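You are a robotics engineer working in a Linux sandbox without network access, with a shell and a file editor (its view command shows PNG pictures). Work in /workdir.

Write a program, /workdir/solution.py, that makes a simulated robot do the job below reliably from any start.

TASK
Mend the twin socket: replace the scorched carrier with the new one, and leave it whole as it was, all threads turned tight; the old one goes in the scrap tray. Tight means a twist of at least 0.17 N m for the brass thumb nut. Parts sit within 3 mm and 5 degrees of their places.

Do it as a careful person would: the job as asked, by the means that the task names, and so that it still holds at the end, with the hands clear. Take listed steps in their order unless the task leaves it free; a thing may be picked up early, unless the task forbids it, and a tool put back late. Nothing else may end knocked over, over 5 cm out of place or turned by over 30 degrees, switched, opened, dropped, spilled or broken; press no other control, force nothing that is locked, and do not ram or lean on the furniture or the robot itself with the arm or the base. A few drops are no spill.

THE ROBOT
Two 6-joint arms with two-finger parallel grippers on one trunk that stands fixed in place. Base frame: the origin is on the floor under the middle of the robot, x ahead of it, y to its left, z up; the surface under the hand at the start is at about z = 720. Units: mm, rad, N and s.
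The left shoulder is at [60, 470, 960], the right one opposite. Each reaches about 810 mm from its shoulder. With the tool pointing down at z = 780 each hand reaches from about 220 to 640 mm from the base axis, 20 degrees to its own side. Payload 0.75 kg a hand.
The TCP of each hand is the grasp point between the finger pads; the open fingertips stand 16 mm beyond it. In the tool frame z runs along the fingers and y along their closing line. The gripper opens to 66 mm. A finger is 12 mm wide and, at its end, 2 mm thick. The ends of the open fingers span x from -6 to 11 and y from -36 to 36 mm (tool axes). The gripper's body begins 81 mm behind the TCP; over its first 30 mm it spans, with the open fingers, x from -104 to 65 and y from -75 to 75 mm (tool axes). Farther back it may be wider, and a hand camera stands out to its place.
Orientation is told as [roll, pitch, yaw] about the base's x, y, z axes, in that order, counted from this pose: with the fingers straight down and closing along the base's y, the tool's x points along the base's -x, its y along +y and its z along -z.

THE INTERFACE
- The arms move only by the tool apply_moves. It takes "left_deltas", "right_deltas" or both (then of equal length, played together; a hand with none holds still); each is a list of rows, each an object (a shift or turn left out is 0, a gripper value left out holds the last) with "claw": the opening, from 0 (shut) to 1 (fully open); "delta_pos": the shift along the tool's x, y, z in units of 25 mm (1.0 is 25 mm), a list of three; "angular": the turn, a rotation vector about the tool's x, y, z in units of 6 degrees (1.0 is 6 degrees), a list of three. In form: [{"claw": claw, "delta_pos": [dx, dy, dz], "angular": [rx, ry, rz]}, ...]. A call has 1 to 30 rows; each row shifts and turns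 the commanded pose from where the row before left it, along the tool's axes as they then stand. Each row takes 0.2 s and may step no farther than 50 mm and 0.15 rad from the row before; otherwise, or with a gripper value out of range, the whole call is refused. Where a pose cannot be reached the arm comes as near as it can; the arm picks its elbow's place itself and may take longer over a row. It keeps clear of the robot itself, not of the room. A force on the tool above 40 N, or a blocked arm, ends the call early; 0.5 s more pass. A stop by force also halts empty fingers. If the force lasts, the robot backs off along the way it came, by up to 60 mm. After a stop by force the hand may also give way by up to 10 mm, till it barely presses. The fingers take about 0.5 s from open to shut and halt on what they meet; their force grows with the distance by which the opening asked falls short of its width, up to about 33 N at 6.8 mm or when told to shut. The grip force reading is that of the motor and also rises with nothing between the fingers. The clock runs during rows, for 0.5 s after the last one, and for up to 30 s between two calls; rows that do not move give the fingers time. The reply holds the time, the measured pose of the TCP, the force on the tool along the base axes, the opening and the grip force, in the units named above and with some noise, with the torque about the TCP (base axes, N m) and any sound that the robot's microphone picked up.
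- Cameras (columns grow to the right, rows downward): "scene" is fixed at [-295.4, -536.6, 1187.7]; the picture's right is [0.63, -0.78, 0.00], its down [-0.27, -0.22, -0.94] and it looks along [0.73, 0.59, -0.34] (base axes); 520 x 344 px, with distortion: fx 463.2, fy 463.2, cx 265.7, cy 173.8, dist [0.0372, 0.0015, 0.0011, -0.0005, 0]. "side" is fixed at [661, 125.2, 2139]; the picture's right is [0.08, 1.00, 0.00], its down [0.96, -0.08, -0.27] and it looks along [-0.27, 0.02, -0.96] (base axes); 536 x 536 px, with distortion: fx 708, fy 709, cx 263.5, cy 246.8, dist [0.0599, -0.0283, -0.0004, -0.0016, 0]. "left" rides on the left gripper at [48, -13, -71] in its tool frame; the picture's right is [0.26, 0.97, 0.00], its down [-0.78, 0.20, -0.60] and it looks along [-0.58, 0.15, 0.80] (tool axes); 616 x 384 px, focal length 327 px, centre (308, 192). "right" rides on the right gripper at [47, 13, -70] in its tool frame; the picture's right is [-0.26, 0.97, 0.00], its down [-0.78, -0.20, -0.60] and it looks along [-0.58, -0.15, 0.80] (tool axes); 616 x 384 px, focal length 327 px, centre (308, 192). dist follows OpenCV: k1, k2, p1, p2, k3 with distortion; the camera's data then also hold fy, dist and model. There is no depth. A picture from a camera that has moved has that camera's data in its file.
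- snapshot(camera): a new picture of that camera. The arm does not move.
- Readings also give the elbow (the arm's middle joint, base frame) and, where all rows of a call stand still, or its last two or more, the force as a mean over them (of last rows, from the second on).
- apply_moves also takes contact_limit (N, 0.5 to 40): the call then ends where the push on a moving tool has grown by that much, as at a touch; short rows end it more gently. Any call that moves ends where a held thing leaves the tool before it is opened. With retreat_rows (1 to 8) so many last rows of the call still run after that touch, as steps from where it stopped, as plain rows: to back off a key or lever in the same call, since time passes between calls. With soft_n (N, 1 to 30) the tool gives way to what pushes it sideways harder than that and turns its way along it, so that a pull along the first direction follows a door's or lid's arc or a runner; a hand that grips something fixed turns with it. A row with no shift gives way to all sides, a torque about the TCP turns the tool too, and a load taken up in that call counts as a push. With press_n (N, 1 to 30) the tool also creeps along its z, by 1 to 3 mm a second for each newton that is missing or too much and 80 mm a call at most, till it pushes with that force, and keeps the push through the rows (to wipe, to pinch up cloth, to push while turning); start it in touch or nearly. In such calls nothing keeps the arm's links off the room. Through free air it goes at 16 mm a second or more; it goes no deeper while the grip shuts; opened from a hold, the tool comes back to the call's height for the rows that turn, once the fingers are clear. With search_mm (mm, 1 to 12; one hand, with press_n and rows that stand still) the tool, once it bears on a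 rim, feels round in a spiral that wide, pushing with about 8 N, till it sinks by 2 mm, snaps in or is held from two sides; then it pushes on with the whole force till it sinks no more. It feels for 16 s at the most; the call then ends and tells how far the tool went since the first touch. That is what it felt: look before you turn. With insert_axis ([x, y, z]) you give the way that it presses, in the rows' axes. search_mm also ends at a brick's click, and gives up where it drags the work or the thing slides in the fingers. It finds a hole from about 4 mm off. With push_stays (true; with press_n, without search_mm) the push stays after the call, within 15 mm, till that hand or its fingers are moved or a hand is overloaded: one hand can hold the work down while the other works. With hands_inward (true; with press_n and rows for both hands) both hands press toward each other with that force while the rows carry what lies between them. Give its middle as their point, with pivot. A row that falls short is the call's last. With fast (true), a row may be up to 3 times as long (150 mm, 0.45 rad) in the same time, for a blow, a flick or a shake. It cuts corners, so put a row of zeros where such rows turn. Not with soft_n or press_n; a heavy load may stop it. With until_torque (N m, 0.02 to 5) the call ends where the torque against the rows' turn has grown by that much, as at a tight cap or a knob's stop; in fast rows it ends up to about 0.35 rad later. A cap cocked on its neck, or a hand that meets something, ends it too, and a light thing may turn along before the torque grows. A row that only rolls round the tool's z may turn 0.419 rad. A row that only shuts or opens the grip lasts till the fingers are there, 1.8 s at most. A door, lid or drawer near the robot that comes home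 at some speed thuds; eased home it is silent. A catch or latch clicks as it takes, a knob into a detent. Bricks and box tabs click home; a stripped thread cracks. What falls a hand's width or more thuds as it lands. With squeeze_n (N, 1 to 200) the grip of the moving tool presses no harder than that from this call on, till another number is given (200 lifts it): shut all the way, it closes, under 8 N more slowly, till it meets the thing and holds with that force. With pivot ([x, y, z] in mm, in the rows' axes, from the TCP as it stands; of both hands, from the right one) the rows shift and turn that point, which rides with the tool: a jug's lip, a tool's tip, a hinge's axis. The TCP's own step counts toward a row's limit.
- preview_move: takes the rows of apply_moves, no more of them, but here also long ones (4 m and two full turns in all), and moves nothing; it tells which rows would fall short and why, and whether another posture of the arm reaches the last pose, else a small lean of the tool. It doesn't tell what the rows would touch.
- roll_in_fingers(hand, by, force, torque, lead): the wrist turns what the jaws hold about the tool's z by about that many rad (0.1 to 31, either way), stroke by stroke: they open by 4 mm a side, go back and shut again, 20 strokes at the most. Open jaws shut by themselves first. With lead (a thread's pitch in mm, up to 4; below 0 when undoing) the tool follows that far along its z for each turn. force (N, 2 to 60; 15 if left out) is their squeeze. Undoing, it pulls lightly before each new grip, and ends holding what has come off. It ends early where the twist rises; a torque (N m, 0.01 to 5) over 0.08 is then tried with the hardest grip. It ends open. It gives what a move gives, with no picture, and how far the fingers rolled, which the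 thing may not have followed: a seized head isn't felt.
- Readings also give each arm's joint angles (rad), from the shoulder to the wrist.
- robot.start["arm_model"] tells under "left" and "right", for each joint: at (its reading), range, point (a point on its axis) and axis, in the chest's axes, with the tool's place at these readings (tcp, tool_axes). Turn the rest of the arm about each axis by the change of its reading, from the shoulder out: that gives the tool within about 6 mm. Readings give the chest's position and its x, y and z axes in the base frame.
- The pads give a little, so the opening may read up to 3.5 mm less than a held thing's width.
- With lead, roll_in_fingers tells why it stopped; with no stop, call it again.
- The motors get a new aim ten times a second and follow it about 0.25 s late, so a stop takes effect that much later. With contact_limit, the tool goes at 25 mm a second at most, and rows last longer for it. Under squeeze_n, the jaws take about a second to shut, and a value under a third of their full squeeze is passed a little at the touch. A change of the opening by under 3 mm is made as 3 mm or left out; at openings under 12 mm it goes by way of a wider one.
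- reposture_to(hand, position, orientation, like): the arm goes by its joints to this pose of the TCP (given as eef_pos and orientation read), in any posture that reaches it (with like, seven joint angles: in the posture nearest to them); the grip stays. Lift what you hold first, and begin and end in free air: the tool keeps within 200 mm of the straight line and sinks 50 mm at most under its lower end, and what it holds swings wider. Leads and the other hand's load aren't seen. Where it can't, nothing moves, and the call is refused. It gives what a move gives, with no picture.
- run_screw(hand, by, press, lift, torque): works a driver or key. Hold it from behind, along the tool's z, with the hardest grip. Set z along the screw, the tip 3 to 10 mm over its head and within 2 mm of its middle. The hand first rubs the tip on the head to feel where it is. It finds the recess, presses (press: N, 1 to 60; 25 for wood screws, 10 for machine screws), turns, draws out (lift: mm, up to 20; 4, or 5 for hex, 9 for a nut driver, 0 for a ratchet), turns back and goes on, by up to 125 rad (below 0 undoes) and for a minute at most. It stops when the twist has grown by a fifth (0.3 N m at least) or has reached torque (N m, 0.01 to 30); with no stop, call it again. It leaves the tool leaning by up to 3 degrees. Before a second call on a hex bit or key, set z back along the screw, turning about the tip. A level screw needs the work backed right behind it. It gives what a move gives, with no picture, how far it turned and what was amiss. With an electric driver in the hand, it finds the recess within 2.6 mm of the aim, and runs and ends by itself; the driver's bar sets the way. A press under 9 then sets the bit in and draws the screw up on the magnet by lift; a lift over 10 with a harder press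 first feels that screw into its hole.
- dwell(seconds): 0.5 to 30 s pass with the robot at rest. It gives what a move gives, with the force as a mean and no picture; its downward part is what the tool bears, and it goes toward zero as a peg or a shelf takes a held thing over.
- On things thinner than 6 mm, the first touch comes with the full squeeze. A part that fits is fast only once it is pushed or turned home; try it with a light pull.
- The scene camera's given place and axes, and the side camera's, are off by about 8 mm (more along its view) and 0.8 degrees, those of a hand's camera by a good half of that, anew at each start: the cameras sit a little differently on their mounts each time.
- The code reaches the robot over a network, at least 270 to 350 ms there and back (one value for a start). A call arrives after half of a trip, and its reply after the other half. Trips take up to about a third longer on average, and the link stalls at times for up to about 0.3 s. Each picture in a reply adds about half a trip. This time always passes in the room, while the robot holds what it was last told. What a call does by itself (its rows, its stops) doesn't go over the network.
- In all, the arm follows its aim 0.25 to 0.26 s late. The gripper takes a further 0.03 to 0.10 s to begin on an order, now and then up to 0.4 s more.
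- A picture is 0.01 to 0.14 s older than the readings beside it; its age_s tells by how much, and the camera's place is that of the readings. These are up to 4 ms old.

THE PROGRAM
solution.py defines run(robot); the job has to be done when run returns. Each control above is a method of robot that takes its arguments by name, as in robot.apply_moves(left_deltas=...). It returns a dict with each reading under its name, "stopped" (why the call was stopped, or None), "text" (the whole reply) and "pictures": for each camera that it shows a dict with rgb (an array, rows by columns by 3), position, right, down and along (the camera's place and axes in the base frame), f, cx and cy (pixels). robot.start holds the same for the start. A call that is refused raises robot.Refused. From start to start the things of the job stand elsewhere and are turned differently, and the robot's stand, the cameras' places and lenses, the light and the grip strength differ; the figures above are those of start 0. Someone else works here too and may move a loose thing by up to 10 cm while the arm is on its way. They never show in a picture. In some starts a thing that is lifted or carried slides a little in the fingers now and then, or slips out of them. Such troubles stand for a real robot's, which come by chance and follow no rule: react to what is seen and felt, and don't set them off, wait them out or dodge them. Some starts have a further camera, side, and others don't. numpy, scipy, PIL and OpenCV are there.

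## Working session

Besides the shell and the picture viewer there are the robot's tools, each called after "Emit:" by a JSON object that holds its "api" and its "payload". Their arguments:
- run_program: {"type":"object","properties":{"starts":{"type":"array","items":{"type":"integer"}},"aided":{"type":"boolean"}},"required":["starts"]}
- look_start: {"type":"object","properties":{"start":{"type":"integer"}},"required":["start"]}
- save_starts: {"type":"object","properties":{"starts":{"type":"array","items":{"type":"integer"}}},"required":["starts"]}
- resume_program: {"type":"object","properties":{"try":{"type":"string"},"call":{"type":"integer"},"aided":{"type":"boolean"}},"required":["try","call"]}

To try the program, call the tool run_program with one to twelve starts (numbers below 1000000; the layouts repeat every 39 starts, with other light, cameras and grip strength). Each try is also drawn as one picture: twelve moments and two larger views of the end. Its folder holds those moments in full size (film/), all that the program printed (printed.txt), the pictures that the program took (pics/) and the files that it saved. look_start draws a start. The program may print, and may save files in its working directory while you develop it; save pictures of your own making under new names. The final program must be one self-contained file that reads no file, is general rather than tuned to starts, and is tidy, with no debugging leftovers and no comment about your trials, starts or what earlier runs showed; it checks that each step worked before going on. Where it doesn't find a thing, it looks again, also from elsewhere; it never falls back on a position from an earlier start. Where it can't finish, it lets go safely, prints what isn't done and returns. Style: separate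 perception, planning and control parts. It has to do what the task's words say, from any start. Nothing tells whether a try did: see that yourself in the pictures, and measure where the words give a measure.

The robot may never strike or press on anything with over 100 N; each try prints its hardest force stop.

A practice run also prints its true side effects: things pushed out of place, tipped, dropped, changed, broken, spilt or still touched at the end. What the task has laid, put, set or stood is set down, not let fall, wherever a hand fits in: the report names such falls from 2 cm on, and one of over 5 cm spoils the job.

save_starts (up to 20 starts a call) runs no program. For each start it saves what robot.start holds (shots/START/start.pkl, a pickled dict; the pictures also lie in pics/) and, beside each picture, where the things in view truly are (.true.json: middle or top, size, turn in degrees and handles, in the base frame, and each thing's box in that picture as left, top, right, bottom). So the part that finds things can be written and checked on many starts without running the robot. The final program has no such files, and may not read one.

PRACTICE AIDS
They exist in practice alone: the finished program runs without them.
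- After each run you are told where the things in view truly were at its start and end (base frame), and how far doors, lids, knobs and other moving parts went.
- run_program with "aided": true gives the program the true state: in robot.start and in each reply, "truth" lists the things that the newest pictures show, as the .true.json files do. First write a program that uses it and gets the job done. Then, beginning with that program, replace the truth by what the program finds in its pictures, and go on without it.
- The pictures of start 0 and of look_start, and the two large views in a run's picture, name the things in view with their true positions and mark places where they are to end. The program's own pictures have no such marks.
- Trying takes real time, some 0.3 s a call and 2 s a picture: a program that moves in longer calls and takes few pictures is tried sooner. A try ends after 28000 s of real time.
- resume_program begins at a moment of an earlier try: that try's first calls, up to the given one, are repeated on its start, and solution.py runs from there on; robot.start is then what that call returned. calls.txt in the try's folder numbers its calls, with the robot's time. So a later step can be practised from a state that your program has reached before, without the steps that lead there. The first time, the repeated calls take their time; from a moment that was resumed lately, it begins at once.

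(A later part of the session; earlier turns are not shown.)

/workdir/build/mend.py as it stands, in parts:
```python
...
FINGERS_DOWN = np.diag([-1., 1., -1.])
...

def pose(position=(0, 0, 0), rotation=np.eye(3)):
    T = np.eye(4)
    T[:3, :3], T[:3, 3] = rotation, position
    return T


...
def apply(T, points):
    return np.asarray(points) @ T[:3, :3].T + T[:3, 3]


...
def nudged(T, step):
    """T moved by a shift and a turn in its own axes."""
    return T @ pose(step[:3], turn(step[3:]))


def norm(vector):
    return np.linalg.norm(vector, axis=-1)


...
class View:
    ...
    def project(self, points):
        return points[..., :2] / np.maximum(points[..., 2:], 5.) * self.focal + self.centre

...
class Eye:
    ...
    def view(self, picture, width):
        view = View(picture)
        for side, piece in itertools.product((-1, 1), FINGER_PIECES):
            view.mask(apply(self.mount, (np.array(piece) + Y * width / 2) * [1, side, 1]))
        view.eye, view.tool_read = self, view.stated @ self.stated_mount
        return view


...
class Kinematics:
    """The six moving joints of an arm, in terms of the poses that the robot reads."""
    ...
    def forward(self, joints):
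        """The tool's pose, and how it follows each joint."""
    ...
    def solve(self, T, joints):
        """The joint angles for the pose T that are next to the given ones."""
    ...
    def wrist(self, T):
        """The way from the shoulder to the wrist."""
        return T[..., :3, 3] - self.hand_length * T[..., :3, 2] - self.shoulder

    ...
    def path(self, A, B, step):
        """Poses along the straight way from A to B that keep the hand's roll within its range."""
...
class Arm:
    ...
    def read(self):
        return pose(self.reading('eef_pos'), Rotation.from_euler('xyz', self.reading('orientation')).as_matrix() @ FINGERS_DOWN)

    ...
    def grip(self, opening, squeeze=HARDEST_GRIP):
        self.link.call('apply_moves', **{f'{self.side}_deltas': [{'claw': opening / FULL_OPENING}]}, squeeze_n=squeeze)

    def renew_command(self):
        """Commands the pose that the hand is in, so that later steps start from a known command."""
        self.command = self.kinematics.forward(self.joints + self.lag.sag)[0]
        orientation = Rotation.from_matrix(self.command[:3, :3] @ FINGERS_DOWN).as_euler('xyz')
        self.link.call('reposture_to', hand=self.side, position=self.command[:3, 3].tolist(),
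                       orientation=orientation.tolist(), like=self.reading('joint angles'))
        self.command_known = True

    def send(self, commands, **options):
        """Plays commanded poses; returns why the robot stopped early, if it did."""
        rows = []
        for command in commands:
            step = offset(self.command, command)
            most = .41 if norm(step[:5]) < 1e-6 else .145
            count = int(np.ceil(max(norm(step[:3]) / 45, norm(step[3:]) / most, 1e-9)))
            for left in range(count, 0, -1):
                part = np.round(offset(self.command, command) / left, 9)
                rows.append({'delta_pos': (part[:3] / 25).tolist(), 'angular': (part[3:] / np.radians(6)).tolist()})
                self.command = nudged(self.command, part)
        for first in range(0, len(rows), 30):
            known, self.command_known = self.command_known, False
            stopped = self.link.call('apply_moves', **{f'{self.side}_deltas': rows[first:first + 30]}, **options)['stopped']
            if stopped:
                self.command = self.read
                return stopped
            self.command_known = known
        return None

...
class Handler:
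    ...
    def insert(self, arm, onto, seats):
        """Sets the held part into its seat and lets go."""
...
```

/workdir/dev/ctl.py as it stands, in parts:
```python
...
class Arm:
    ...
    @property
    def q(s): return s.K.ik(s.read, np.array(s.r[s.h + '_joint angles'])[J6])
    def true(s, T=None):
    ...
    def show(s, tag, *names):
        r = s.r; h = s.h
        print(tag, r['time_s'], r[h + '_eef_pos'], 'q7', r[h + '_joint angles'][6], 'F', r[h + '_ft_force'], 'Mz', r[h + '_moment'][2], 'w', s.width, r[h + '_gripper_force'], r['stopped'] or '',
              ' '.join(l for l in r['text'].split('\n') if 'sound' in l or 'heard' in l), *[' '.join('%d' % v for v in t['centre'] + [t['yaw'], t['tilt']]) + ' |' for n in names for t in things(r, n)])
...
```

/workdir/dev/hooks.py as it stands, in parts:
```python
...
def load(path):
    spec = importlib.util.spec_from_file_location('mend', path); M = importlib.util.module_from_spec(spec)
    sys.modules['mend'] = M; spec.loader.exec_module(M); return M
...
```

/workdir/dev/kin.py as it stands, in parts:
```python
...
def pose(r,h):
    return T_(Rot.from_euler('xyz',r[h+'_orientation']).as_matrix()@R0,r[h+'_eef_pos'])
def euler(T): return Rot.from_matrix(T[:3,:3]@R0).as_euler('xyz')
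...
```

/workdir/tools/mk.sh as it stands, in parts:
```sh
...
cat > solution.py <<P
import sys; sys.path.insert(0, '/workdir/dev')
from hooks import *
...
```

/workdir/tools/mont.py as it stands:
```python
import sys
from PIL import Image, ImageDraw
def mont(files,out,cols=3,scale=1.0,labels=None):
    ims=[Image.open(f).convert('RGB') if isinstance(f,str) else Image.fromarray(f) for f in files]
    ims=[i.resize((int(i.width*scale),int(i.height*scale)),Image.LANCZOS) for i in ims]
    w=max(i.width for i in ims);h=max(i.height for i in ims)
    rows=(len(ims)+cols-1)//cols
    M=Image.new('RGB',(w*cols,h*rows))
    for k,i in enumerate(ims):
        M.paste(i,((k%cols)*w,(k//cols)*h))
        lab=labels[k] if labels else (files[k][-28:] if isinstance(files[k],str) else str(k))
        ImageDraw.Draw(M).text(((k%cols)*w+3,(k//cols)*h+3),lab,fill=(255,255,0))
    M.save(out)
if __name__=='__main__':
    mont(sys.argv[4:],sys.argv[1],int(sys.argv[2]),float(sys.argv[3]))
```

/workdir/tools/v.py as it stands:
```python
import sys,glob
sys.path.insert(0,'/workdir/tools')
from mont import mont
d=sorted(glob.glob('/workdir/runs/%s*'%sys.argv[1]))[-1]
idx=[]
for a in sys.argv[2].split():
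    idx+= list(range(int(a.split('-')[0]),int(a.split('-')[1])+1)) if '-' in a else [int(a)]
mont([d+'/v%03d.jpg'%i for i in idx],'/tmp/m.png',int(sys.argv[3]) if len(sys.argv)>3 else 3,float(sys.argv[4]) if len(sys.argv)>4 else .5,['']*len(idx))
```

```bash
cd /workdir && cut -c1-200 runs/015_start7/trace.txt | head -150
```

```text
   0    0.0  === STEP 0 call 0 real 1 cpu 1
   0    0.0  >survey
   0    0.0   >withdraw right
   2    5.6    travel 2 h 774 left [-1.2  1.1 -1.6] posture [329.4   1.4  -0.2] r at [ 281.2 -424.2 1001.6] q7 0.21 F [11.4  4.3  2.5] Mz -0.02 w 66.1
   2    5.6   >withdraw left
   4    9.1    travel 2 h 774 left [ 0.6  0.6 -2.4] posture [328.    1.4   0.2] l at [ 279.4  422.3 1002.4] q7 0.21 F [ 9.9 -4.   1.7] Mz 0.08 w 66.1
   5   12.6   travel 1 h 774 left [-0.4 -0.1 -1.1] posture [375.3   1.6   1.1] l at [ 160.4  269.1 1061.1] q7 1.11 F [-2.3  6.5 -9.2] Mz -0.01 w 66.1
   6   12.6   look 1 l at [ 160.4  269.1 1061.1] q7 1.11 F [-2.3  6.5 -9.2] Mz -0.01 w 66.1
   7   15.3   travel 1 h 774 left [ 0.2 -0.7  2.2] posture [410.9   1.6   0.8] l at [ 259.8  269.7 1057.8] q7 0.78 F [-8.1  6.9 -5.9] Mz 0.03 w 66.1
   8   15.3   look 2 l at [ 259.8  269.7 1057.8] q7 0.78 F [-8.1  6.9 -5.9] Mz 0.03 w 66.1
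   9   18.2   travel 1 h 774 left [-2.3  0.9  1.6] posture [470.5   1.6   0.6] l at [ 362.3  268.1 1058.4] q7 0.59 F [-10.8   5.9  -7.9] Mz 0.05 w 66.1
  10   18.2   look 3 l at [ 362.3  268.1 1058.4] q7 0.59 F [-10.8   5.9  -7.9] Mz 0.05 w 66.1
  11   20.7   travel 1 h 774 left [-0.1  0.   1. ] posture [530.5   1.7   0.5] l at [ 450.1  269.  1059. ] q7 0.48 F [-15.5   7.2  -8.8] Mz 0.02 w 66.1
  12   20.7   look 4 l at [ 450.1  269.  1059. ] q7 0.48 F [-15.5   7.2  -8.8] Mz 0.02 w 66.1
  12   20.7   >withdraw left
  13   24.3    travel 1 h 774 left [ 1.5  1.2 -1.9] posture [327.9   1.4   0.2] l at [ 278.5  421.7 1001.9] q7 0.22 F [ 9.  -2.8  4.7] Mz 0.00 w 66.1
  14   28.0   travel 1 h 774 left [ 0.6  1.1 -0.7] posture [397.6   1.6  -1.2] r at [ 159.4 -230.3 1060.7] q7 1.18 F [ -2.3 -10.1  -8.2] Mz 0.02 w 66.1
  15   28.0   look 5 r at [ 159.4 -230.3 1060.7] q7 1.18 F [ -2.3 -10.1  -8.2] Mz 0.02 w 66.1
  16   30.8   travel 1 h 774 left [ 1.  -1.1  1.6] posture [432.4   1.6  -0.9] r at [ 259.  -228.1 1058.4] q7 0.88 F [-8.  -8.2 -6.4] Mz -0.03 w 66.1
  17   30.8   look 6 r at [ 259.  -228.1 1058.4] q7 0.88 F [-8.  -8.2 -6.4] Mz -0.03 w 66.1
  18   33.5   travel 1 h 774 left [-0.3 -0.8  0.3] posture [488.4   1.6  -0.7] r at [ 360.3 -228.4 1059.7] q7 0.68 F [-11.3  -8.4  -7.6] Mz -0.02 w 66.1
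  19   33.5   look 7 r at [ 360.3 -228.4 1059.7] q7 0.68 F [-11.3  -8.4  -7.6] Mz -0.02 w 66.1
  20   36.2   travel 1 h 774 left [ 0.1 -1.9  1.3] posture [548.    1.7  -0.6] r at [ 449.9 -227.3 1058.7] q7 0.56 F [-17.  -10.1  -9.4] Mz 0.03 w 66.1
  21   36.2   look 8 r at [ 449.9 -227.3 1058.7] q7 0.56 F [-17.  -10.1  -9.4] Mz 0.03 w 66.1
  21   36.2   search socket ok 0.13/335 d  local [380.9 203.1 720.1] TRUE [381, 194, 757] y-73 t0 err [-0.1  9.1  0.1] 4.4
  21   36.2   search scrap tray ok 0.37/57 d  local [ 427.2 -118.9  720.1] TRUE [413, -138, 734] y-72 t0 err [14.2 19.1  0.1] 2.8
  21   36.2   search new carrier ok 0.56/210 d  local [336.2 401.4 718.4] TRUE [344, 386, 734] y-21 t8 err [-9.2 15.2 -7.2] 3.7
  22   46.7   travel 1 h 787 left [-2.3 -0.5  1.1] posture [539.2   1.5   0. ] r at [277.4 -18.2 948.9] q7 -0.02 F [ -8.1 -17.6  -2.7] Mz -0.03 w 66.1
  23   46.7   look 9 r at [277.4 -18.2 948.9] q7 -0.02 F [ -8.1 -17.6  -2.7] Mz -0.03 w 66.1
  23   46.7   track socket ok 0.87/307 d [-3.5  7.3  0.   0.   0.  -3.4] eye [ 1.9 -1.9 -8.6 -0.2 -0.5 -2. ] TRUE [381, 194, 757] y-73 t0 err [-5.1  4.6  0.1] 1.0
  23   46.7   >withdraw right
  24   51.8    travel 1 h 774 left [ 1.8  1.2 -3.1] posture [333.9   1.4  -0.2] r at [ 278.2 -424.3 1003.1] q7 0.17 F [9.2 3.8 0.8] Mz 0.02 w 66.1
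  25   54.8   travel 1 h 837 left [-1.2  0.7  0.9] posture [414.4   1.2   0.1] l at [343.  227.2 949.1] q7 0.10 F [-8.7  8.1 -0.8] Mz 0.07 w 66.1
  26   54.8   look 10 l at [343.  227.2 949.1] q7 0.10 F [-8.7  8.1 -0.8] Mz 0.07 w 66.1
  26   54.8   track socket ok 0.79/303 d [-3.4 -3.5  0.  -0.   0.  -1. ] eye [-2.   1.8 -1.  -0.6  0.9 -3.7] TRUE [381, 194, 757] y-73 t0 err [-0.7  2.5  0.1] -0.1
  26   54.8  === STEP 1 call 26 real 46 cpu 8
  26   54.8  >unscrew thumb nut
  26   54.8   >nut_arm thumb nut
  26   54.8   >straddle left thumb nut -2.36
  26   54.8    >reach_for left thumb nut [ 0.   0.  19.3]
  27   61.9     travel 1 h 837 left [-0.4 -0.8  1.1] posture [481.    1.1  -2.4] l at [398.1 139.9 843. ] q7 -2.36 F [-11.6  11.1   1.5] Mz 0.01 w 66.1
  28   63.1     grip 36.0 l at [398.2 139.5 843.1] q7 -2.36 F [-6.1  6.3  1.8] Mz 0.00 w 36.0
  29   63.1     look 11 l at [398.2 139.5 843.1] q7 -2.36 F [-6.1  6.3  1.8] Mz 0.00 w 36.0
  29   63.1     track socket ok 0.89/172 d [-0.9  0.1  0.   0.  -0.  -0.3] eye [-0.6  1.6 -1.9 -1.9  0.7 -3.9] TRUE [381, 194, 757] y-73 t0 err [-0.5  1.6  0.1] -0.3
  31   66.0     look 12 l at [397.3 139.4 813.5] q7 -2.34 F [-1.9  3.6  3.7] Mz 0.02 w 36.0
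  31   66.0     track socket ok 0.84/149 d [-0.1 -0.1 -0.  -0.  -0.  -0.1] eye [-0.6  1.5 -1.5 -1.9  0.9 -3.9] TRUE [381, 194, 757] y-73 t0 err [-0.4  1.5  0.1] -0.4
  33   70.0     settle 2 left [ 0.1 -0.1  0.7  3.2 -3.6  2.3]
  35   74.2     lower 2 left [ 1.1 -0.1  0.  -1.3  2.3 -4.3] l at [398.8 137.9 799.5] q7 -2.34 F [-0.9  1.1  4.3] Mz -0.01 w 36.0 
  36   75.9     settle 1 left [-0.2  0.2  0.6 -1.2 -7.3  1.5]
  36   75.9   >nut_height left thumb nut
  37   75.9    look 13 l at [397.9 137.8 798.9] q7 -2.34 F [-6.1  6.5  1.4] Mz -0.04 w 36.0
  37   75.9    track socket ok 0.81/137 d [-0.1  0.  -0.  -0.   0.  -0. ] eye [-0.5  1.5 -1.5 -1.9  1.  -3.9] TRUE [381, 194, 757] y-73 t0 err [-0.4  1.5  0.1] -0.4
  37   75.9    measure thumb nut ok 0.69/46 d [ 0.1  0.1 -0.1 -0.   0.  -0. ] local [-59.9   0.1  59.9] TRUE [398, 137, 786] y-73 t0 err [-0.5  1.   0. ] -0.4
  37   75.9   >loosen left thumb nut
  38   77.9    grip 0 l at [397.9 137.7 798.9] q7 -2.35 F [-7.3  6.3  0.9] Mz -0.03 w 22.3
  39   79.2    rise -8 l at [398.3 137.5 798.8] q7 -2.35 F [-6.9  6.6 18. ] Mz 0.01 w 22.3 
  40   81.0    roll l at [398.4 137.1 798.8] q7 -1.96 F [-4.4  2.9 17.2] Mz 0.00 w 22.3 TRUE [399, 136, 786] y-51 t0 TRUE [364, 251, 786] y-73 t0 TRUE [382, 194, 757] y-73 t0
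  42   83.3    grip 36.0 l at [398.4 136.9 799. ] q7 -1.96 F [-6.8  7.4  0.2] Mz -0.03 w 36.2
  42   83.3   >nut_height left thumb nut
  43   83.3    look 14 l at [398.4 136.9 799. ] q7 -1.96 F [-6.8  7.4  0.2] Mz -0.03 w 36.2
  43   83.3    track socket ok 0.76/129 d [-0.6  0.2 -0.   0.  -0.   0.1] eye [-0.5  1.5 -1.4 -1.9  0.9 -3.9] TRUE [382, 194, 757] y-73 t0 err [-1.5  0.9  0.1] -0.3
  43   83.3    measure thumb nut ok 0.68/46 d [ 0.   0.1 -0.2 -0.  -0.  -0. ] local [-60.    0.1  59.7] TRUE [399, 136, 786] y-51 t0 err [-1.3  1.4 -0.2] -22.3
  44   85.2   roll l at [398.9 136.4 799.1] q7 -2.34 F [0.3 0.  1.3] Mz 0.05 w 36.2 TRUE [399, 136, 786] y-51 t0 TRUE [364, 251, 786] y-73 t0 TRUE [382, 194, 757] y-73 t0
  45   86.8   grip 0 l at [399.6 136.6 799.2] q7 -2.35 F [-0.6 -0.7  2. ] Mz 0.09 w 24.4
  46   90.1   roll l at [399.  136.  799.7] q7 2.34 F [-4.   2.2  1.2] Mz 0.02 w 24.1 TRUE [399, 135, 787] y-144 t TRUE [365, 250, 786] y-73 t0 TRUE [382, 193, 757] y-73 t0
  47   91.3   grip 36.0 l at [399.7 137.  799.5] q7 2.35 F [-4.3  4.3  1. ] Mz 0.00 w 36.0
  48   94.6   roll l at [400.2 137.2 799.8] q7 -2.35 F [-3.9  4.7  0.3] Mz -0.05 w 36.0 TRUE [399, 135, 787] y-144 t TRUE [365, 251, 786] y-73 t0 TRUE [382, 193, 757] y-73 t0
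  49   96.3   grip 0 l at [400.2 136.8 799.9] q7 -2.36 F [-2.6  2.3  2.3] Mz 0.00 w 24.1
  50   99.5   roll l at [399.8 135.  799.7] q7 2.34 F [ 1.9 -1.7  0.4] Mz 0.04 w 23.8 TRUE [400, 135, 788] y123 t0 TRUE [365, 250, 786] y-73 t0 TRUE [382, 192, 757] y-73 t0
  51  100.8   grip 36.0 l at [400.  135.3 799.7] q7 2.35 F [ 0.3 -0.5  1. ] Mz -0.03 w 36.0
  52  104.1   roll l at [400.3 136.1 799.7] q7 -2.34 F [ 2.5 -0.7  1.4] Mz 0.05 w 36.0 TRUE [400, 135, 788] y121 t0 TRUE [365, 250, 786] y-73 t0 TRUE [382, 192, 757] y-73 t0
  53  105.8   grip 0 l at [400.4 136.2 799.6] q7 -2.35 F [ 3.2 -2.8  2.2] Mz 0.06 w 23.8
  54  109.0   roll l at [399.4 133.9 799.5] q7 2.34 F [-6.6  5.4 -0.4] Mz -0.09 w 22.6 TRUE [399, 135, 789] y18 t0  TRUE [365, 250, 786] y-73 t0 TRUE [382, 193, 757] y-73 t0
  55  110.2   grip 36.0 l at [400.  135.5 799.7] q7 2.34 F [ 3.3 -3.1  2. ] Mz 0.00 w 36.5
  56  113.5   roll l at [400.  137.  799.4] q7 -2.35 F [-3.5  4.4  0.7] Mz 0.04 w 36.5 TRUE [399, 136, 789] y18 t0  TRUE [365, 250, 786] y-73 t0 TRUE [382, 193, 757] y-73 t0
  60  120.2   settle 4 left [ 0.2 -0.8  0.9 -1.5 -5.9  1.2]
  61  122.0   grip 0 l at [399.7 137.4 800.5] q7 -2.35 F [ 1.2 -1.3  0.7] Mz 0.06 w 22.6
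  62  125.3   roll l at [399.7 137.3 801. ] q7 2.34 F [ 4.2 -5.1  1.9] Mz -0.05 w 22.6 TRUE [399, 136, 789] y-74 t0 TRUE [365, 251, 786] y-73 t0 TRUE [382, 194, 757] y-73 t0
  63  126.3   grip 36.0 l at [400.  137.3 801. ] q7 2.36 F [ 2.2 -2.1 -0.4] Mz 0.02 w 35.7
  64  129.6   roll l at [400.1 137.2 801. ] q7 -2.35 F [-2.3  0.8 -0.9] Mz 0.02 w 35.7 TRUE [399, 136, 789] y-73 t0 TRUE [365, 251, 786] y-73 t0 TRUE [382, 194, 757] y-73 t0
  68  136.4   settle 4 left [-0.5 -0.6  0.3  0.8 -2.1  0.1]
  69  138.1   grip 0 l at [400.3 137.5 801.8] q7 -2.35 F [-0.6  1.2  0.5] Mz -0.01 w 22.6
  70  141.3   roll l at [399.6 136.9 802.2] q7 2.33 F [ 1.3 -2.5 -0.3] Mz -0.08 w 22.6 TRUE [399, 136, 790] y-165 t TRUE [365, 251, 786] y-73 t0 TRUE [382, 194, 757] y-73 t0
  71  142.6   grip 36.0 l at [399.7 136.9 802.2] q7 2.34 F [-1.1  0.4 -1.4] Mz -0.08 w 35.7
  72  145.9   roll l at [400.7 137.4 802.6] q7 -2.34 F [-0.2  0.7  0. ] Mz 0.05 w 35.7 TRUE [400, 136, 790] y-164 t TRUE [365, 251, 786] y-73 t0 TRUE [382, 194, 757] y-73 t0
  73  147.7   grip 0 l at [400.5 137.2 802.6] q7 -2.36 F [ 2.4 -1.7  0. ] Mz -0.02 w 22.6
  74  151.0   roll l at [399.9 136.4 802.9] q7 2.34 F [-1.8  2.2  0.7] Mz 0.02 w 22.6 TRUE [400, 136, 791] y105 t0 TRUE [365, 251, 786] y-73 t0 TRUE [382, 193, 757] y-73 t0
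  75  152.2   grip 36.0 l at [400.1 136.7 802.9] q7 2.35 F [ 4.1 -4.6  0.7] Mz 0.02 w 35.7
  76  155.5   roll l at [400.9 137.2 803. ] q7 -2.34 F [ 2.8 -2.6 -1.3] Mz -0.01 w 35.7 TRUE [400, 136, 791] y106 t0 TRUE [365, 251, 786] y-73 t0 TRUE [382, 193, 757] y-73 t0
  77  157.5   grip 0 l at [400.6 137.  803. ] q7 -2.36 F [ 0.5 -1.8  0. ] Mz -0.03 w 22.6
  78  160.8   roll l at [400.1 137.  803.3] q7 2.34 F [-5.8  4.1 -0.2] Mz -0.05 w 22.6 TRUE [400, 136, 792] y15 t0  TRUE [365, 251, 786] y-73 t0 TRUE [382, 193, 757] y-73 t0
  79  162.0   grip 36.0 l at [400.1 136.9 803.3] q7 2.35 F [ 0.4 -0.3 -0.4] Mz -0.08 w 35.4
  80  165.3   roll l at [401.  136.8 803.5] q7 -2.35 F [-2.   2.9 -0.7] Mz 0.00 w 35.4 TRUE [400, 136, 792] y16 t0  TRUE [365, 251, 786] y-73 t0 TRUE [382, 193, 757] y-73 t0
  81  167.1   grip 0 l at [400.7 137.  803.4] q7 -2.35 F [ 9.1 -8.8  2.1] Mz -0.05 w 22.6
  82  170.4   roll l at [400.1 136.6 803.9] q7 2.34 F [ 1.7 -2.8  2.1] Mz 0.05 w 22.6 TRUE [400, 136, 792] y-75 t0 TRUE [365, 251, 786] y-73 t0 TRUE [382, 193, 757] y-73 t0
  83  171.6   grip 36.0 l at [401.2 137.2 803.7] q7 2.36 F [0.1 0.9 0.5] Mz 0.03 w 35.7
  84  174.9   roll l at [400.8 136.8 804.1] q7 -2.35 F [ 0.7 -2.5  1.1] Mz 0.06 w 35.7 TRUE [400, 136, 792] y-74 t0 TRUE [365, 251, 786] y-73 t0 TRUE [382, 193, 757] y-73 t0
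  85  176.6   settle 1 left [-0.5  0.   0.1 -2.  -1.6  8.1]
  86  178.2   grip 0 l at [401.7 136.9 805.2] q7 -2.36 F [-0.8 -0.2  1.1] Mz 0.03 w 22.6
  87  181.5   roll l at [400.5 135.2 805.4] q7 2.35 F [-3.7  2.8 -0.9] Mz 0.04 w 22.6 TRUE [401, 135, 793] y-165 t TRUE [365, 250, 786] y-73 t0 TRUE [383, 192, 757] y-73 t0
  88  182.6   grip 36.0 l at [401.2 135.9 805.7] q7 2.35 F [-8.1  7.4 -0.2] Mz 0.02 w 35.7
  89  184.7   roll l at [402.1 136.5 805.6] q7 0.01 F [ 1.  -1.9  0.1] Mz 0.02 w 35.7 TRUE [401, 135, 792] y-165 t TRUE [365, 250, 786] y-73 t0 TRUE [383, 192, 757] y-73 t0
  89  184.7   >nut_height left thumb nut
  90  184.7    look 15 l at [402.1 136.5 805.6] q7 0.01 F [ 1.  -1.9  0.1] Mz 0.02 w 35.7
  90  184.7    track socket ok 0.72/103 d [-0.1 -0.1 -0.   0.  -0.   0.1] eye [-3.7  3.1 -1.7 -1.2  0.6 -4.4] TRUE [383, 192, 757] y-73 t0 err [-2.4  2.8  0.1] -0.2
  90  184.7    measure thumb nut ok 0.56/46 d [ 0.3 -0.2  0.8 -0.   0.   0. ] local [-59.7  -0.2  66.8] TRUE [401, 135, 792] y-165 t0 err [-2.9  2.7  0.9] -88.2
  91  187.6   roll l at [398.6 138.1 805.3] q7 -2.35 F [-1.8  2.2  0.7] Mz 0.04 w 35.7 TRUE [401, 135, 792] y-165 t TRUE [365, 250, 786] y-73 t0 TRUE [383, 192, 757] y-73 t0
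  92  189.4   grip 0 l at [399.1 138.1 805.4] q7 -2.37 F [-4.1  2.9  0.1] Mz 0.00 w 22.6
  93  192.7   roll l at [398.  136.8 805.3] q7 2.34 F [ 2.4 -2.3  0.6] Mz 0.07 w 22.6 TRUE [401, 135, 793] y105 t1 TRUE [366, 249, 786] y-73 t0 TRUE [383, 192, 757] y-73 t0
  94  193.7   grip 36.0 l at [398.1 137.  805.3] q7 2.35 F [-5.8  5.3 -1.1] Mz 0.04 w 35.7
  95  195.8   roll l at [399.3 138.3 805.5] q7 0.01 F [ 6.4 -6.3  0.7] Mz 0.05 w 35.7 TRUE [401, 135, 792] y106 t0 TRUE [366, 249, 786] y-73 t0 TRUE [383, 192, 757] y-73 t0
  95  195.8   >lift left thumb nut
  96  197.6    grip 0 l at [398.5 138.3 805.4] q7 0.00 F [-5.4  5.  -0.3] Mz 0.01 w 22.6
  97  200.2    rise 16 l at [396.8 139.9 813. ] q7 -0.00 F [-0.7  0.7 -8.1] Mz 0.03 w 22.6 TRUE [399, 137, 800] y106 t1 err [-2.1  2.8 -0.2] 24.0
  98  200.2    look 16 l at [396.8 139.9 813. ] q7 -0.00 F [-0.7  0.7 -8.1] Mz 0.03 w 22.6
  98  200.2    measure thumb nut ok 0.63/26 d [-0.5  0.   1.  -0.   0.2 -0. ] local [-1.  -0.  18.2] TRUE [399, 137, 800] y106 t1 err [-1.8  2.5  0.8] 24.0
  98  200.2   >park thumb nut
  98  200.2    plan parking [336.  24. 720.] 
  99  202.5     rise 13 l at [395.  141.9 819.1] q7 -0.00 F [-0.8  1.  -8.5] Mz 0.00 w 22.6 TRUE [397, 139, 806] y106 t2 err [-1.7  2.6  0.9] 24.0
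 101  207.9    travel 3 h 826 left [-0.3 -0.1 -1.4] posture [533.    1.1   0.8] l at [335.6  24.3 759.6] q7 0.75 F [ 1.2 -1.8  3.8] Mz -0.09 w 22.6
 102  207.9    look 17 l at [335.6  24.3 759.6] q7 0.75 F [ 1.2 -1.8  3.8] Mz -0.09 w 22.6
 102  207.9    measure thumb nut ok 0.54/26 d [ 0.5  0.  -0.1 -0.   0.2 -0. ] local [-0.4 -0.  18.3] TRUE [339, 22, 746] y136 t0 err [-3.2  2.3  1.3] 24.0
 102  207.9    >set_down left [336.  24. 720.]
 106  215.8     lower 3 left [ 0.5 -1.9  1.3 -7.8 -2.8  0.9] l at [336.4  22.1 739.6] q7 0.75 F [-4.   4.2  9. ] Mz 0.02 w 22.6 TRUE [339, 19, 727] y136 t0 err [-2.4  3.   0.3] 24.0
 106  215.8    >let_go left
 108  218.2     grip 36.0 l at [337.   22.3 739.2] q7 0.75 F [-1.5  4.   0.6] Mz 0.04 w 35.7
 109  220.6     rise 25 l at [335.2  25.1 754.8] q7 0.75 F [  8.  -12.3  -7.3] Mz -0.02 w 35.7 
 110  220.6    look 18 l at [335.2  25.1 754.8] q7 0.75 F [  8.  -12.3  -7.3] Mz -0.02 w 35.7
 110  220.6    track thumb nut FAIL 0.46/46 d [0. 0. 0. 0. 0. 0.] eye [-3.7  3.1 -1.7 -1.2  0.6 -4.4] TRUE [340, 19, 726] y136 t0 err [-3.4  2.9  0. ] 24.0
 110  220.6    >find left thumb nut
 111  223.7      rise 82 l at [334.3  25.6 835.5] q7 0.74 F [-1.3  2.7 -6.8] Mz -0.02 w 35.7 
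 112  226.6     travel 2 h 837 left [-0.2  0.  -2.3] posture [518.1   1.4   0.1] l at [313.1  60.2 932.3] q7 0.08 F [  8.1 -13.3  -1.2] Mz 0.05 w 35.7
 113  226.6     look 19 l at [313.1  60.2 932.3] q7 0.08 F [  8.1 -13.3  -1.2] Mz 0.05 w 35.7
 113  226.6     search thumb nut ok 0.29/46 d [-2.6  1.6  0.1  0.   0.  20.2] local [338.5  19.6 720.1] TRUE [340, 19, 726] y136 t0 err [-1.5  0.6  0.1] 44.2
 113  226.6    !!! TROUBLE the thumb nut was not where it had been
 113  226.6  >unscrew thumb nut
 113  226.6   >park thumb nut
 113  226.6    plan grasp (0.32,left,[ 0.   0.  19.3]) lean 0
 113  226.6    >reach_for left thumb nut [ 0.   0.  19.3]
 115  232.1     travel 2 h 837 left [-0.9  0.3 -0.9] posture [536.9   1.1   0.3] l at [339.4  19.2 785. ] q7 0.33 F [ 3.4 -4.   4.3] Mz -0.05 w 35.7
 116  233.1     grip 36.0 l at [339.3  19.4 784.6] q7 0.33 F [ 3.2 -3.7  4.8] Mz -0.01 w 35.7
 117  233.1     look 20 l at [339.3  19.4 784.6] q7 0.33 F [ 3.2 -3.7  4.8] Mz -0.01 w 35.7
 117  233.1     track thumb nut FAIL 0.43/46 d [0. 0. 0. 0. 0. 0.] eye [-3.7  3.1 -1.5 -1.1  0.6 -4.4] TRUE [340, 19, 726] y136 t0 err [-1.5  0.6  0.1] 44.2
 117  233.1     >find left thumb nut
 118  235.9       rise 53 l at [339.2  20.7 832.3] q7 0.32 F [-2.4  2.9 -7.6] Mz -0.03 w 35.7 
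 119  238.1      travel 2 h 837 left [-1.6  1.3 -1.4] posture [522.    1.4   0.1] l at [316.5  56.5 931.4] q7 0.08 F [ 10.9 -16.2   0. ] Mz 0.03 w 35.7
 120  238.1      look 21 l at [316.5  56.5 931.4] q7 0.08 F [ 10.9 -16.2   0. ] Mz 0.03 w 35.7
 120  238.1      search thumb nut ok 0.16/46 d [ 0.4 -0.3  0.   0.   0.  -0. ] local [338.1  19.8 720.1] TRUE [340, 19, 726] y136 t0 err [-1.9  0.8  0.1] 44.2
 120  238.1     !!! TROUBLE the thumb nut was not where it had been
 120  238.1  >unscrew thumb nut
```

```bash
cd /workdir && python3 tools/v.py 015 "13 15 16 17 18 20" 3 .6
```

```text
(no output)
```

View /tmp/m.png

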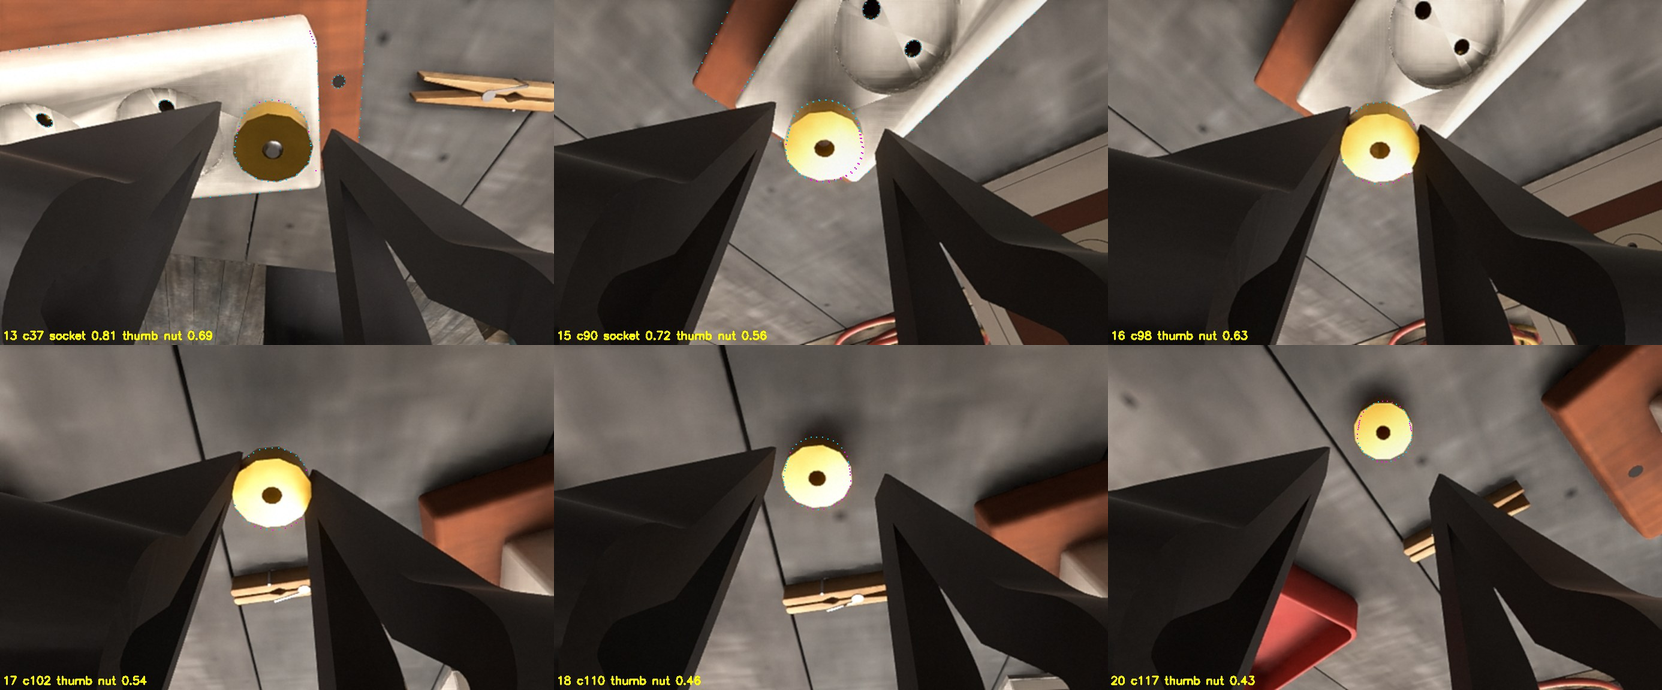

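```bash
cd /workdir && cat > tools/ld.py <<'E'
import sys,pickle,glob,time
sys.path.insert(0,'/workdir/dev');sys.path.insert(0,'/workdir/tools')
import hooks
M=hooks.load('/workdir/build/mend.py');globals().update({k:v for k,v in vars(M).items() if not k.startswith('__')})
from mont import mont
np.set_printoptions(precision=1,suppress=True,linewidth=220)
def rundir(p): return sorted(glob.glob('/workdir/runs/%s*'%p))[-1]
def stream(path):
    with open(path,'rb') as f:
        while True:
            try: yield pickle.load(f)
            except EOFError: return
def log(p): return list(stream(rundir(p)+'/log.pkl'))
def views(p,which=None):
    """yields (index, job, arm, view) as they were just before the picture was used"""
    for i,n,side,r,stated,f,rgb,job in stream(rundir(p)+'/views.pkl'):
        if which is not None and i not in which: continue
        job=pickle.loads(job);job.link.readings=r;arm=[a for a in job.arms if a.side==side][0]
        pic=dict(rgb=rgb,f=f,cx=308,cy=192,position=stated[:3,3],right=stated[:3,0],down=stated[:3,1],along=stated[:3,2])
        yield i,job,arm,arm.eye.view(pic,arm.width)
def draw(v,fits,scale=1.5,label=''):
    im=cv2.resize(v.rgb.astype(np.uint8),None,fx=scale,fy=scale,interpolation=cv2.INTER_CUBIC)
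    for f in fits:
        label+=' %.2f'%f.share
        if not f.count: continue
        for uv,h in zip(v.project(apply(f.T,f.outline.points)),f.hit):
            x,y=((uv+.5)*scale).astype(int);im[max(y,0):max(y+2,0),max(x,0):max(x+2,0)]=(0,200,255) if h>.4 else (255,0,255)
    cv2.putText(im,label,(4,18),0,.6,(255,255,0),2)
    return im
def commands(L,side,K):
    """per call: commanded joints of each row, joints read before and after"""
    out=[];cmd=None;q=None
    def read(r): return pose(r[side+'_eef_pos'],Rotation.from_euler('xyz',r[side+'_orientation']).as_matrix()@FINGERS_DOWN)
    for n,c,k,r in L:
        if 'time_s' not in r: continue
        qa=K.solve(read(r),np.array(r[side+'_joint angles'])[K.JOINTS]);rows=[]
        if c=='reposture_to' and k['hand']==side: cmd=pose(k['position'],Rotation.from_euler('xyz',k['orientation']).as_matrix()@FINGERS_DOWN);rows=[K.solve(cmd,qa)]
        elif c=='apply_moves' and side+'_deltas' in k and cmd is not None:
            qq=q
            for row in k[side+'_deltas']:
                cmd=nudged(cmd,np.r_[np.array(row.get('delta_pos',[0,0,0]))*25,np.array(row.get('angular',[0,0,0]))*np.radians(6)]);qq=K.solve(cmd,qq);rows.append(qq)
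            if r['stopped']: cmd=read(r)
        if rows: out.append((n,np.array(rows),q,qa,r,k))
        q=qa
    return out
E
python3 - <<'E'
exec(open('/workdir/tools/ld.py').read())
for i,job,arm,v in views('015',[10,11,12,13,15,17,18,19,20,21]): print(i,arm.lag.sag*1e3,arm.lag.friction*1e3)
K=arm.kinematics
for n,rows,q0,q1,r,k in commands(log('015'),'left',K):
    if q0 is None or not(25<=n<=36 or 56<=n<=60 or 64<=n<=68 or 96<=n<=122): continue
    print(n,len(rows),'dq',np.round((q1-q0)*1e3).astype(int)[:5],'lag',((rows[-1]-q1)*1e3)[:5],'lag-2',((rows[max(-2,-len(rows))]-q1)*1e3)[1:3],'q',np.round(q1[1:3],2).tolist())
E
```

```text
10 [ -2.8 -13.7  -3.6   2.4  -2.2  -4.6] [2.2 8.4 6.  2.1 3.2 2.3]
11 [ -1.7 -13.2  -7.7   1.5   2.1  -4.3] [2.4 8.4 6.1 2.  3.1 2.3]
12 [ -1.4 -13.   -9.2   1.7   1.7  -3.4] [2.4 8.4 5.3 2.  3.1 2.7]
13 [ -1.4 -14.   -9.2   1.1   0.4  -2. ] [2.4 9.2 5.3 2.1 2.9 2.6]
15 [ -1.4 -18.1  -5.6   0.5   0.1  -0.2] [ 2.4 10.3  5.6  2.1  3.   3.3]
17 [ -0.2 -21.2  -3.3   1.2  -2.3   1.6] [ 2.5 11.7  6.2  2.   3.4  3.5]
18 [  0.5 -28.9  -6.3   1.1   0.3   2.1] [ 2.2 15.9  6.4  2.   3.5  3.4]
19 [  0.7 -26.8  -7.    0.9  -0.4   1.8] [ 2.2 15.9  6.8  2.1  3.5  3.4]
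20 [  1.4 -22.2  -7.    0.9   0.6   3.7] [ 2.  16.2  6.8  2.1  3.4  3.7]
21 [  2.  -33.1   1.7   0.9  -2.    4.6] [ 2.1 17.7  7.2  2.1  3.1  3.6]
25 11 dq [ 519  551 -368  -52 -183] lag [-0.8 -5.7 -8.8  1.2 -8.5] lag-2 [-5.7 -8.8] q [0.11, 1.83]
27 26 dq [  46  445 -327   31 -113] lag [  1.9  -4.7 -15.    2.6   2.1] lag-2 [ -4.7 -15. ] q [0.55, 1.5]
28 1 dq [ 0  1 -2  0  1] lag [  1.4  -5.5 -13.    2.6   1.1] lag-2 [ -5.5 -13. ] q [0.55, 1.5]
30 6 dq [ 10  58   5 -20 -37] lag [ 1.7 -4.5 -4.5  0.2 -1.9] lag-2 [-4.5 -4.5] q [0.61, 1.51]
32 4 dq [-1  1  1  6 -3] lag [ 0.7 -8.6 -7.1 -0.4 -2.2] lag-2 [-8.6 -7.1] q [0.61, 1.51]
33 4 dq [ 0  0 -1 -2 -3] lag [ -0.3 -18.3  -5.9   0.8  -1. ] lag-2 [-23.3  -5.9] q [0.61, 1.51]
34 6 dq [  0  16   1  -5 -18] lag [ 3.1 -5.9 -1.  -2.5 -3.2] lag-2 [-5.9 -1. ] q [0.63, 1.51]
35 6 dq [  0  13   0   1 -12] lag [ 3.6 -7.5  1.5 -4.2 -5.4] lag-2 [-7.5  1.5] q [0.64, 1.51]
36 4 dq [ 1  2 -2  3  5] lag [ -0.5 -10.9  -3.9   2.4   0.9] lag-2 [-10.9  -3.9] q [0.64, 1.51]
56 12 dq [-1  1 -1 -5  7] lag [  1.1 -16.8  -1.8   0.4  -4.6] lag-2 [-16.7  -2. ] q [0.65, 1.5]
57 4 dq [-1 -1  1  2  1] lag [  0.9 -20.4  -6.8  -1.9   4.1] lag-2 [-25.9  -6.8] q [0.65, 1.5]
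58 4 dq [ 0 -1  1  0  0] lag [  0.4 -21.5  -7.5  -0.1   3.7] lag-2 [-27.3  -7.5] q [0.65, 1.5]
59 4 dq [ 0  1 -2 -3  2] lag [ -0.3 -23.3  -5.4   3.1   1.5] lag-2 [-29.3  -5.4] q [0.65, 1.5]
60 4 dq [-2  0 -1  5  6] lag [  1.3 -23.6  -4.5  -0.8  -1.6] lag-2 [-29.8  -4.5] q [0.65, 1.5]
64 12 dq [ 0  1 -2 -2  2] lag [  0.6 -23.4  -3.   -0.1  -1.5] lag-2 [-23.3  -3.1] q [0.65, 1.49]
65 4 dq [ 0 -1 -6 -3  6] lag [ -0.3 -22.7  -8.8   2.4   1.9] lag-2 [-22.7 -12. ] q [0.65, 1.49]
66 4 dq [-1  0 -2  3  5] lag [  0.8 -22.7  -1.7  -0.5  -2.6] lag-2 [-22.7   1.2] q [0.65, 1.49]
67 4 dq [-1  0  1  0 -4] lag [  1.1 -22.4  -1.   -0.4  -1.6] lag-2 [-22.4   2.5] q [0.64, 1.49]
68 4 dq [-1  0  6  2 -4] lag [  0.8 -22.1  -5.7   2.6   2.4] lag-2 [-22.1  -2. ] q [0.64, 1.49]
96 1 dq [1 0 0 1 3] lag [  0.5 -17.9  -5.9   1.4  -0.3] lag-2 [-17.9  -5.9] q [0.64, 1.49]
97 9 dq [ -1 -10 -10   3  37] lag [  0.7 -46.2 -11.1  -0.7   3.6] lag-2 [-46.2 -11.1] q [0.63, 1.48]
99 2 dq [  0 -11  -3   0  27] lag [  0.3 -40.8 -17.3  -0.4   8.4] lag-2 [-40.8 -17.3] q [0.62, 1.47]
100 10 dq [ 232  149 -320   18  142] lag [  4.5 -11.   -8.8  -0.8   0. ] lag-2 [-11.   -8.8] q [0.77, 1.15]
101 8 dq [   5  114   34   -9 -144] lag [ 1.6 -9.1  3.2  2.6 -7.3] lag-2 [-9.1  3.2] q [0.88, 1.19]
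103 5 dq [ -5  27  -2   8 -24] lag [ -0.7  -8.1 -14.    3.1  -0.8] lag-2 [ -8.1 -14. ] q [0.91, 1.18]
104 5 dq [ 3 11 -7 -2 -2] lag [  1.8  -9.5 -10.    3.9  -4.3] lag-2 [ -9.5 -10. ] q [0.92, 1.18]
105 5 dq [  0   4   0   2 -11] lag [ 0.7 -5.6 -8.8  2.7  0.2] lag-2 [-5.6 -8.8] q [0.92, 1.18]
106 5 dq [ 0  0 -1  1  0] lag [ 0.1  2.  -8.5  1.  -6.5] lag-2 [ 2.  -8.5] q [0.93, 1.18]
107 1 dq [ 0  0 -1  0  0] lag [  0.4 -20.7  -4.6   1.1  -1. ] lag-2 [-20.7  -4.6] q [0.93, 1.18]
108 1 dq [-1  1  0 -2 -1] lag [  1.1 -21.6  -4.2   2.8  -0.4] lag-2 [-21.6  -4.2] q [0.93, 1.18]
109 8 dq [  1 -31   5  -1  41] lag [  0.5 -48.   -1.3   3.8   6.2] lag-2 [-48.   -1.3] q [0.89, 1.18]
111 8 dq [   0 -132  -37    4  172] lag [  0.6 -45.8 -16.7  -0.6   5.8] lag-2 [-45.8 -16.7] q [0.76, 1.14]
112 10 dq [   5 -269  141  -12  104] lag [  3.2 -42.4   0.4  -1.5   1.5] lag-2 [-42.4   0.4] q [0.49, 1.29]
114 7 dq [   1  274 -164   -1 -113] lag [  0.   -7.3 -13.7  -0.9  -3.8] lag-2 [ -7.3 -13.7] q [0.77, 1.12]
115 7 dq [  -4   81   37    0 -119] lag [ 0.1 -5.8 -0.3 -1.9 -1.4] lag-2 [-5.8 -0.3] q [0.85, 1.16]
116 1 dq [ 0  1 -1  1  2] lag [ 0.4 -7.   0.7 -2.6 -3. ] lag-2 [-7.   0.7] q [0.85, 1.16]
118 6 dq [ -1 -69 -39   0 118] lag [  1.3 -48.6 -11.6   0.4   1.3] lag-2 [-48.6 -11.6] q [0.78, 1.12]
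119 7 dq [   2 -271  142   -1  117] lag [  5.  -51.1  11.6  -0.2  -0.9] lag-2 [-51.1  11.6] q [0.51, 1.26]
121 7 dq [   3  251 -127    1 -122] lag [  3.   -8.2 -11.   -2.5  -6.2] lag-2 [ -8.2 -11. ] q [0.76, 1.13]
122 7 dq [   0   85   35   -1 -121] lag [ 2.3 -6.6  0.9 -3.2 -2. ] lag-2 [-6.6  0.9] q [0.85, 1.17]
```

```bash
cd /workdir && python3 - <<'E'
exec(open('/workdir/tools/ld.py').read())
for run,st in (('015',7),('014_start0',0),('014_start4',4),('014_start19',19),('014_start25',25)):
  s=pickle.load(open('shots/%d/start.pkl'%st,'rb'))
  for side in('left','right'):
    K=Kinematics(s,side);D={}
    for n,rows,q0,q1,r,k in commands(log(run),side,K):
        if q0 is None or len(rows)<5: continue
        T=K.forward(q1)[0];w=K.wrist(T);lever=norm(w[:2]);lever2=norm(w[:2])-305.8*np.sin(q1[1]+.196)
        for j in(1,2):
            d=rows[-1,j]-rows[-4,j]
            if abs(d)>.008 and (q1[j]-q0[j])*np.sign(d)>.02: D.setdefault((j,int(np.sign(d))),[]).append((int(lever if j==1 else lever2),int(round((rows[-1,j]-q1[j])*1e3))))
    for key in sorted(D): print(run,side,key,' '.join('%d:%d'%x for x in sorted(D[key])[::1+len(D[key])//14]))
E
```

```text
015 left (1, -1) 221:-19 222:-26 488:-42 490:-47 533:-48 533:-46 536:-51
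015 left (1, 1) 283:5 371:-6 473:-5 532:-9 533:-11 533:-8 534:-8 535:-9 536:-6
015 left (2, -1) 265:-15 281:-9 282:-14 283:-15 283:-12 284:-14 298:-19 299:-14
015 left (2, 1) 293:0 293:3 293:5 293:12 293:13 294:-5 294:-1 294:4
015 right (1, -1) 219:-19 224:-29
015 right (1, 1) 260:2 313:2 385:-1 459:-5 504:-10
015 right (2, -1) 297:-14 299:-20 299:-15 299:-14
015 right (2, 1) 294:3 296:-2
014_start0 left (1, -1) 220:-18 250:-28 294:-30
014_start0 left (1, 1) 291:4 378:0 466:-4
014_start0 left (2, -1) 297:-18 299:-15 299:-13
014_start0 left (2, 1) 293:4 298:5 299:1
014_start0 right (1, -1) 250:-25 294:-29
014_start0 right (1, 1) 319:-3 398:3 484:0
014_start0 right (2, -1) 294:-24 299:-21 299:-8
014_start0 right (2, 1) 293:2 298:2
014_start4 left (1, -1) 220:-18 249:-21 294:-29
014_start4 left (1, 1) 292:2 378:0 465:0
014_start4 left (2, -1) 296:-25 299:-19 299:-18
014_start4 left (2, 1) 293:-1 298:5 299:-2
014_start4 right (1, -1) 251:-21 293:-27
014_start4 right (1, 1) 320:3 399:3 483:5
014_start4 right (2, -1) 294:-31 299:-19 299:-17
014_start4 right (2, 1) 293:-1 298:0
014_start19 left (1, -1) 219:-18 249:-23 294:-30
014_start19 left (1, 1) 291:5 378:1 466:-2
014_start19 left (2, -1) 296:-18 299:-18 299:-17
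014_start19 left (2, 1) 293:-5 299:1
014_start19 right (1, -1) 248:-20 297:-38
014_start19 right (1, 1) 318:7 401:1 484:1
014_start19 right (2, -1) 294:-35 299:-21 299:-17
014_start19 right (2, 1) 294:1 298:16
014_start25 left (1, -1) 222:-24 249:-23
014_start25 left (1, 1) 290:1 377:0 465:0
014_start25 left (2, -1) 296:-17 299:-15 299:-13
014_start25 left (2, 1) 293:0
014_start25 right (1, -1) 248:-27 293:-25
014_start25 right (1, 1) 321:-4 400:-6 485:-13
014_start25 right (2, -1) 293:-3 299:-15 299:-11
014_start25 right (2, 1) 293:6 298:1
```

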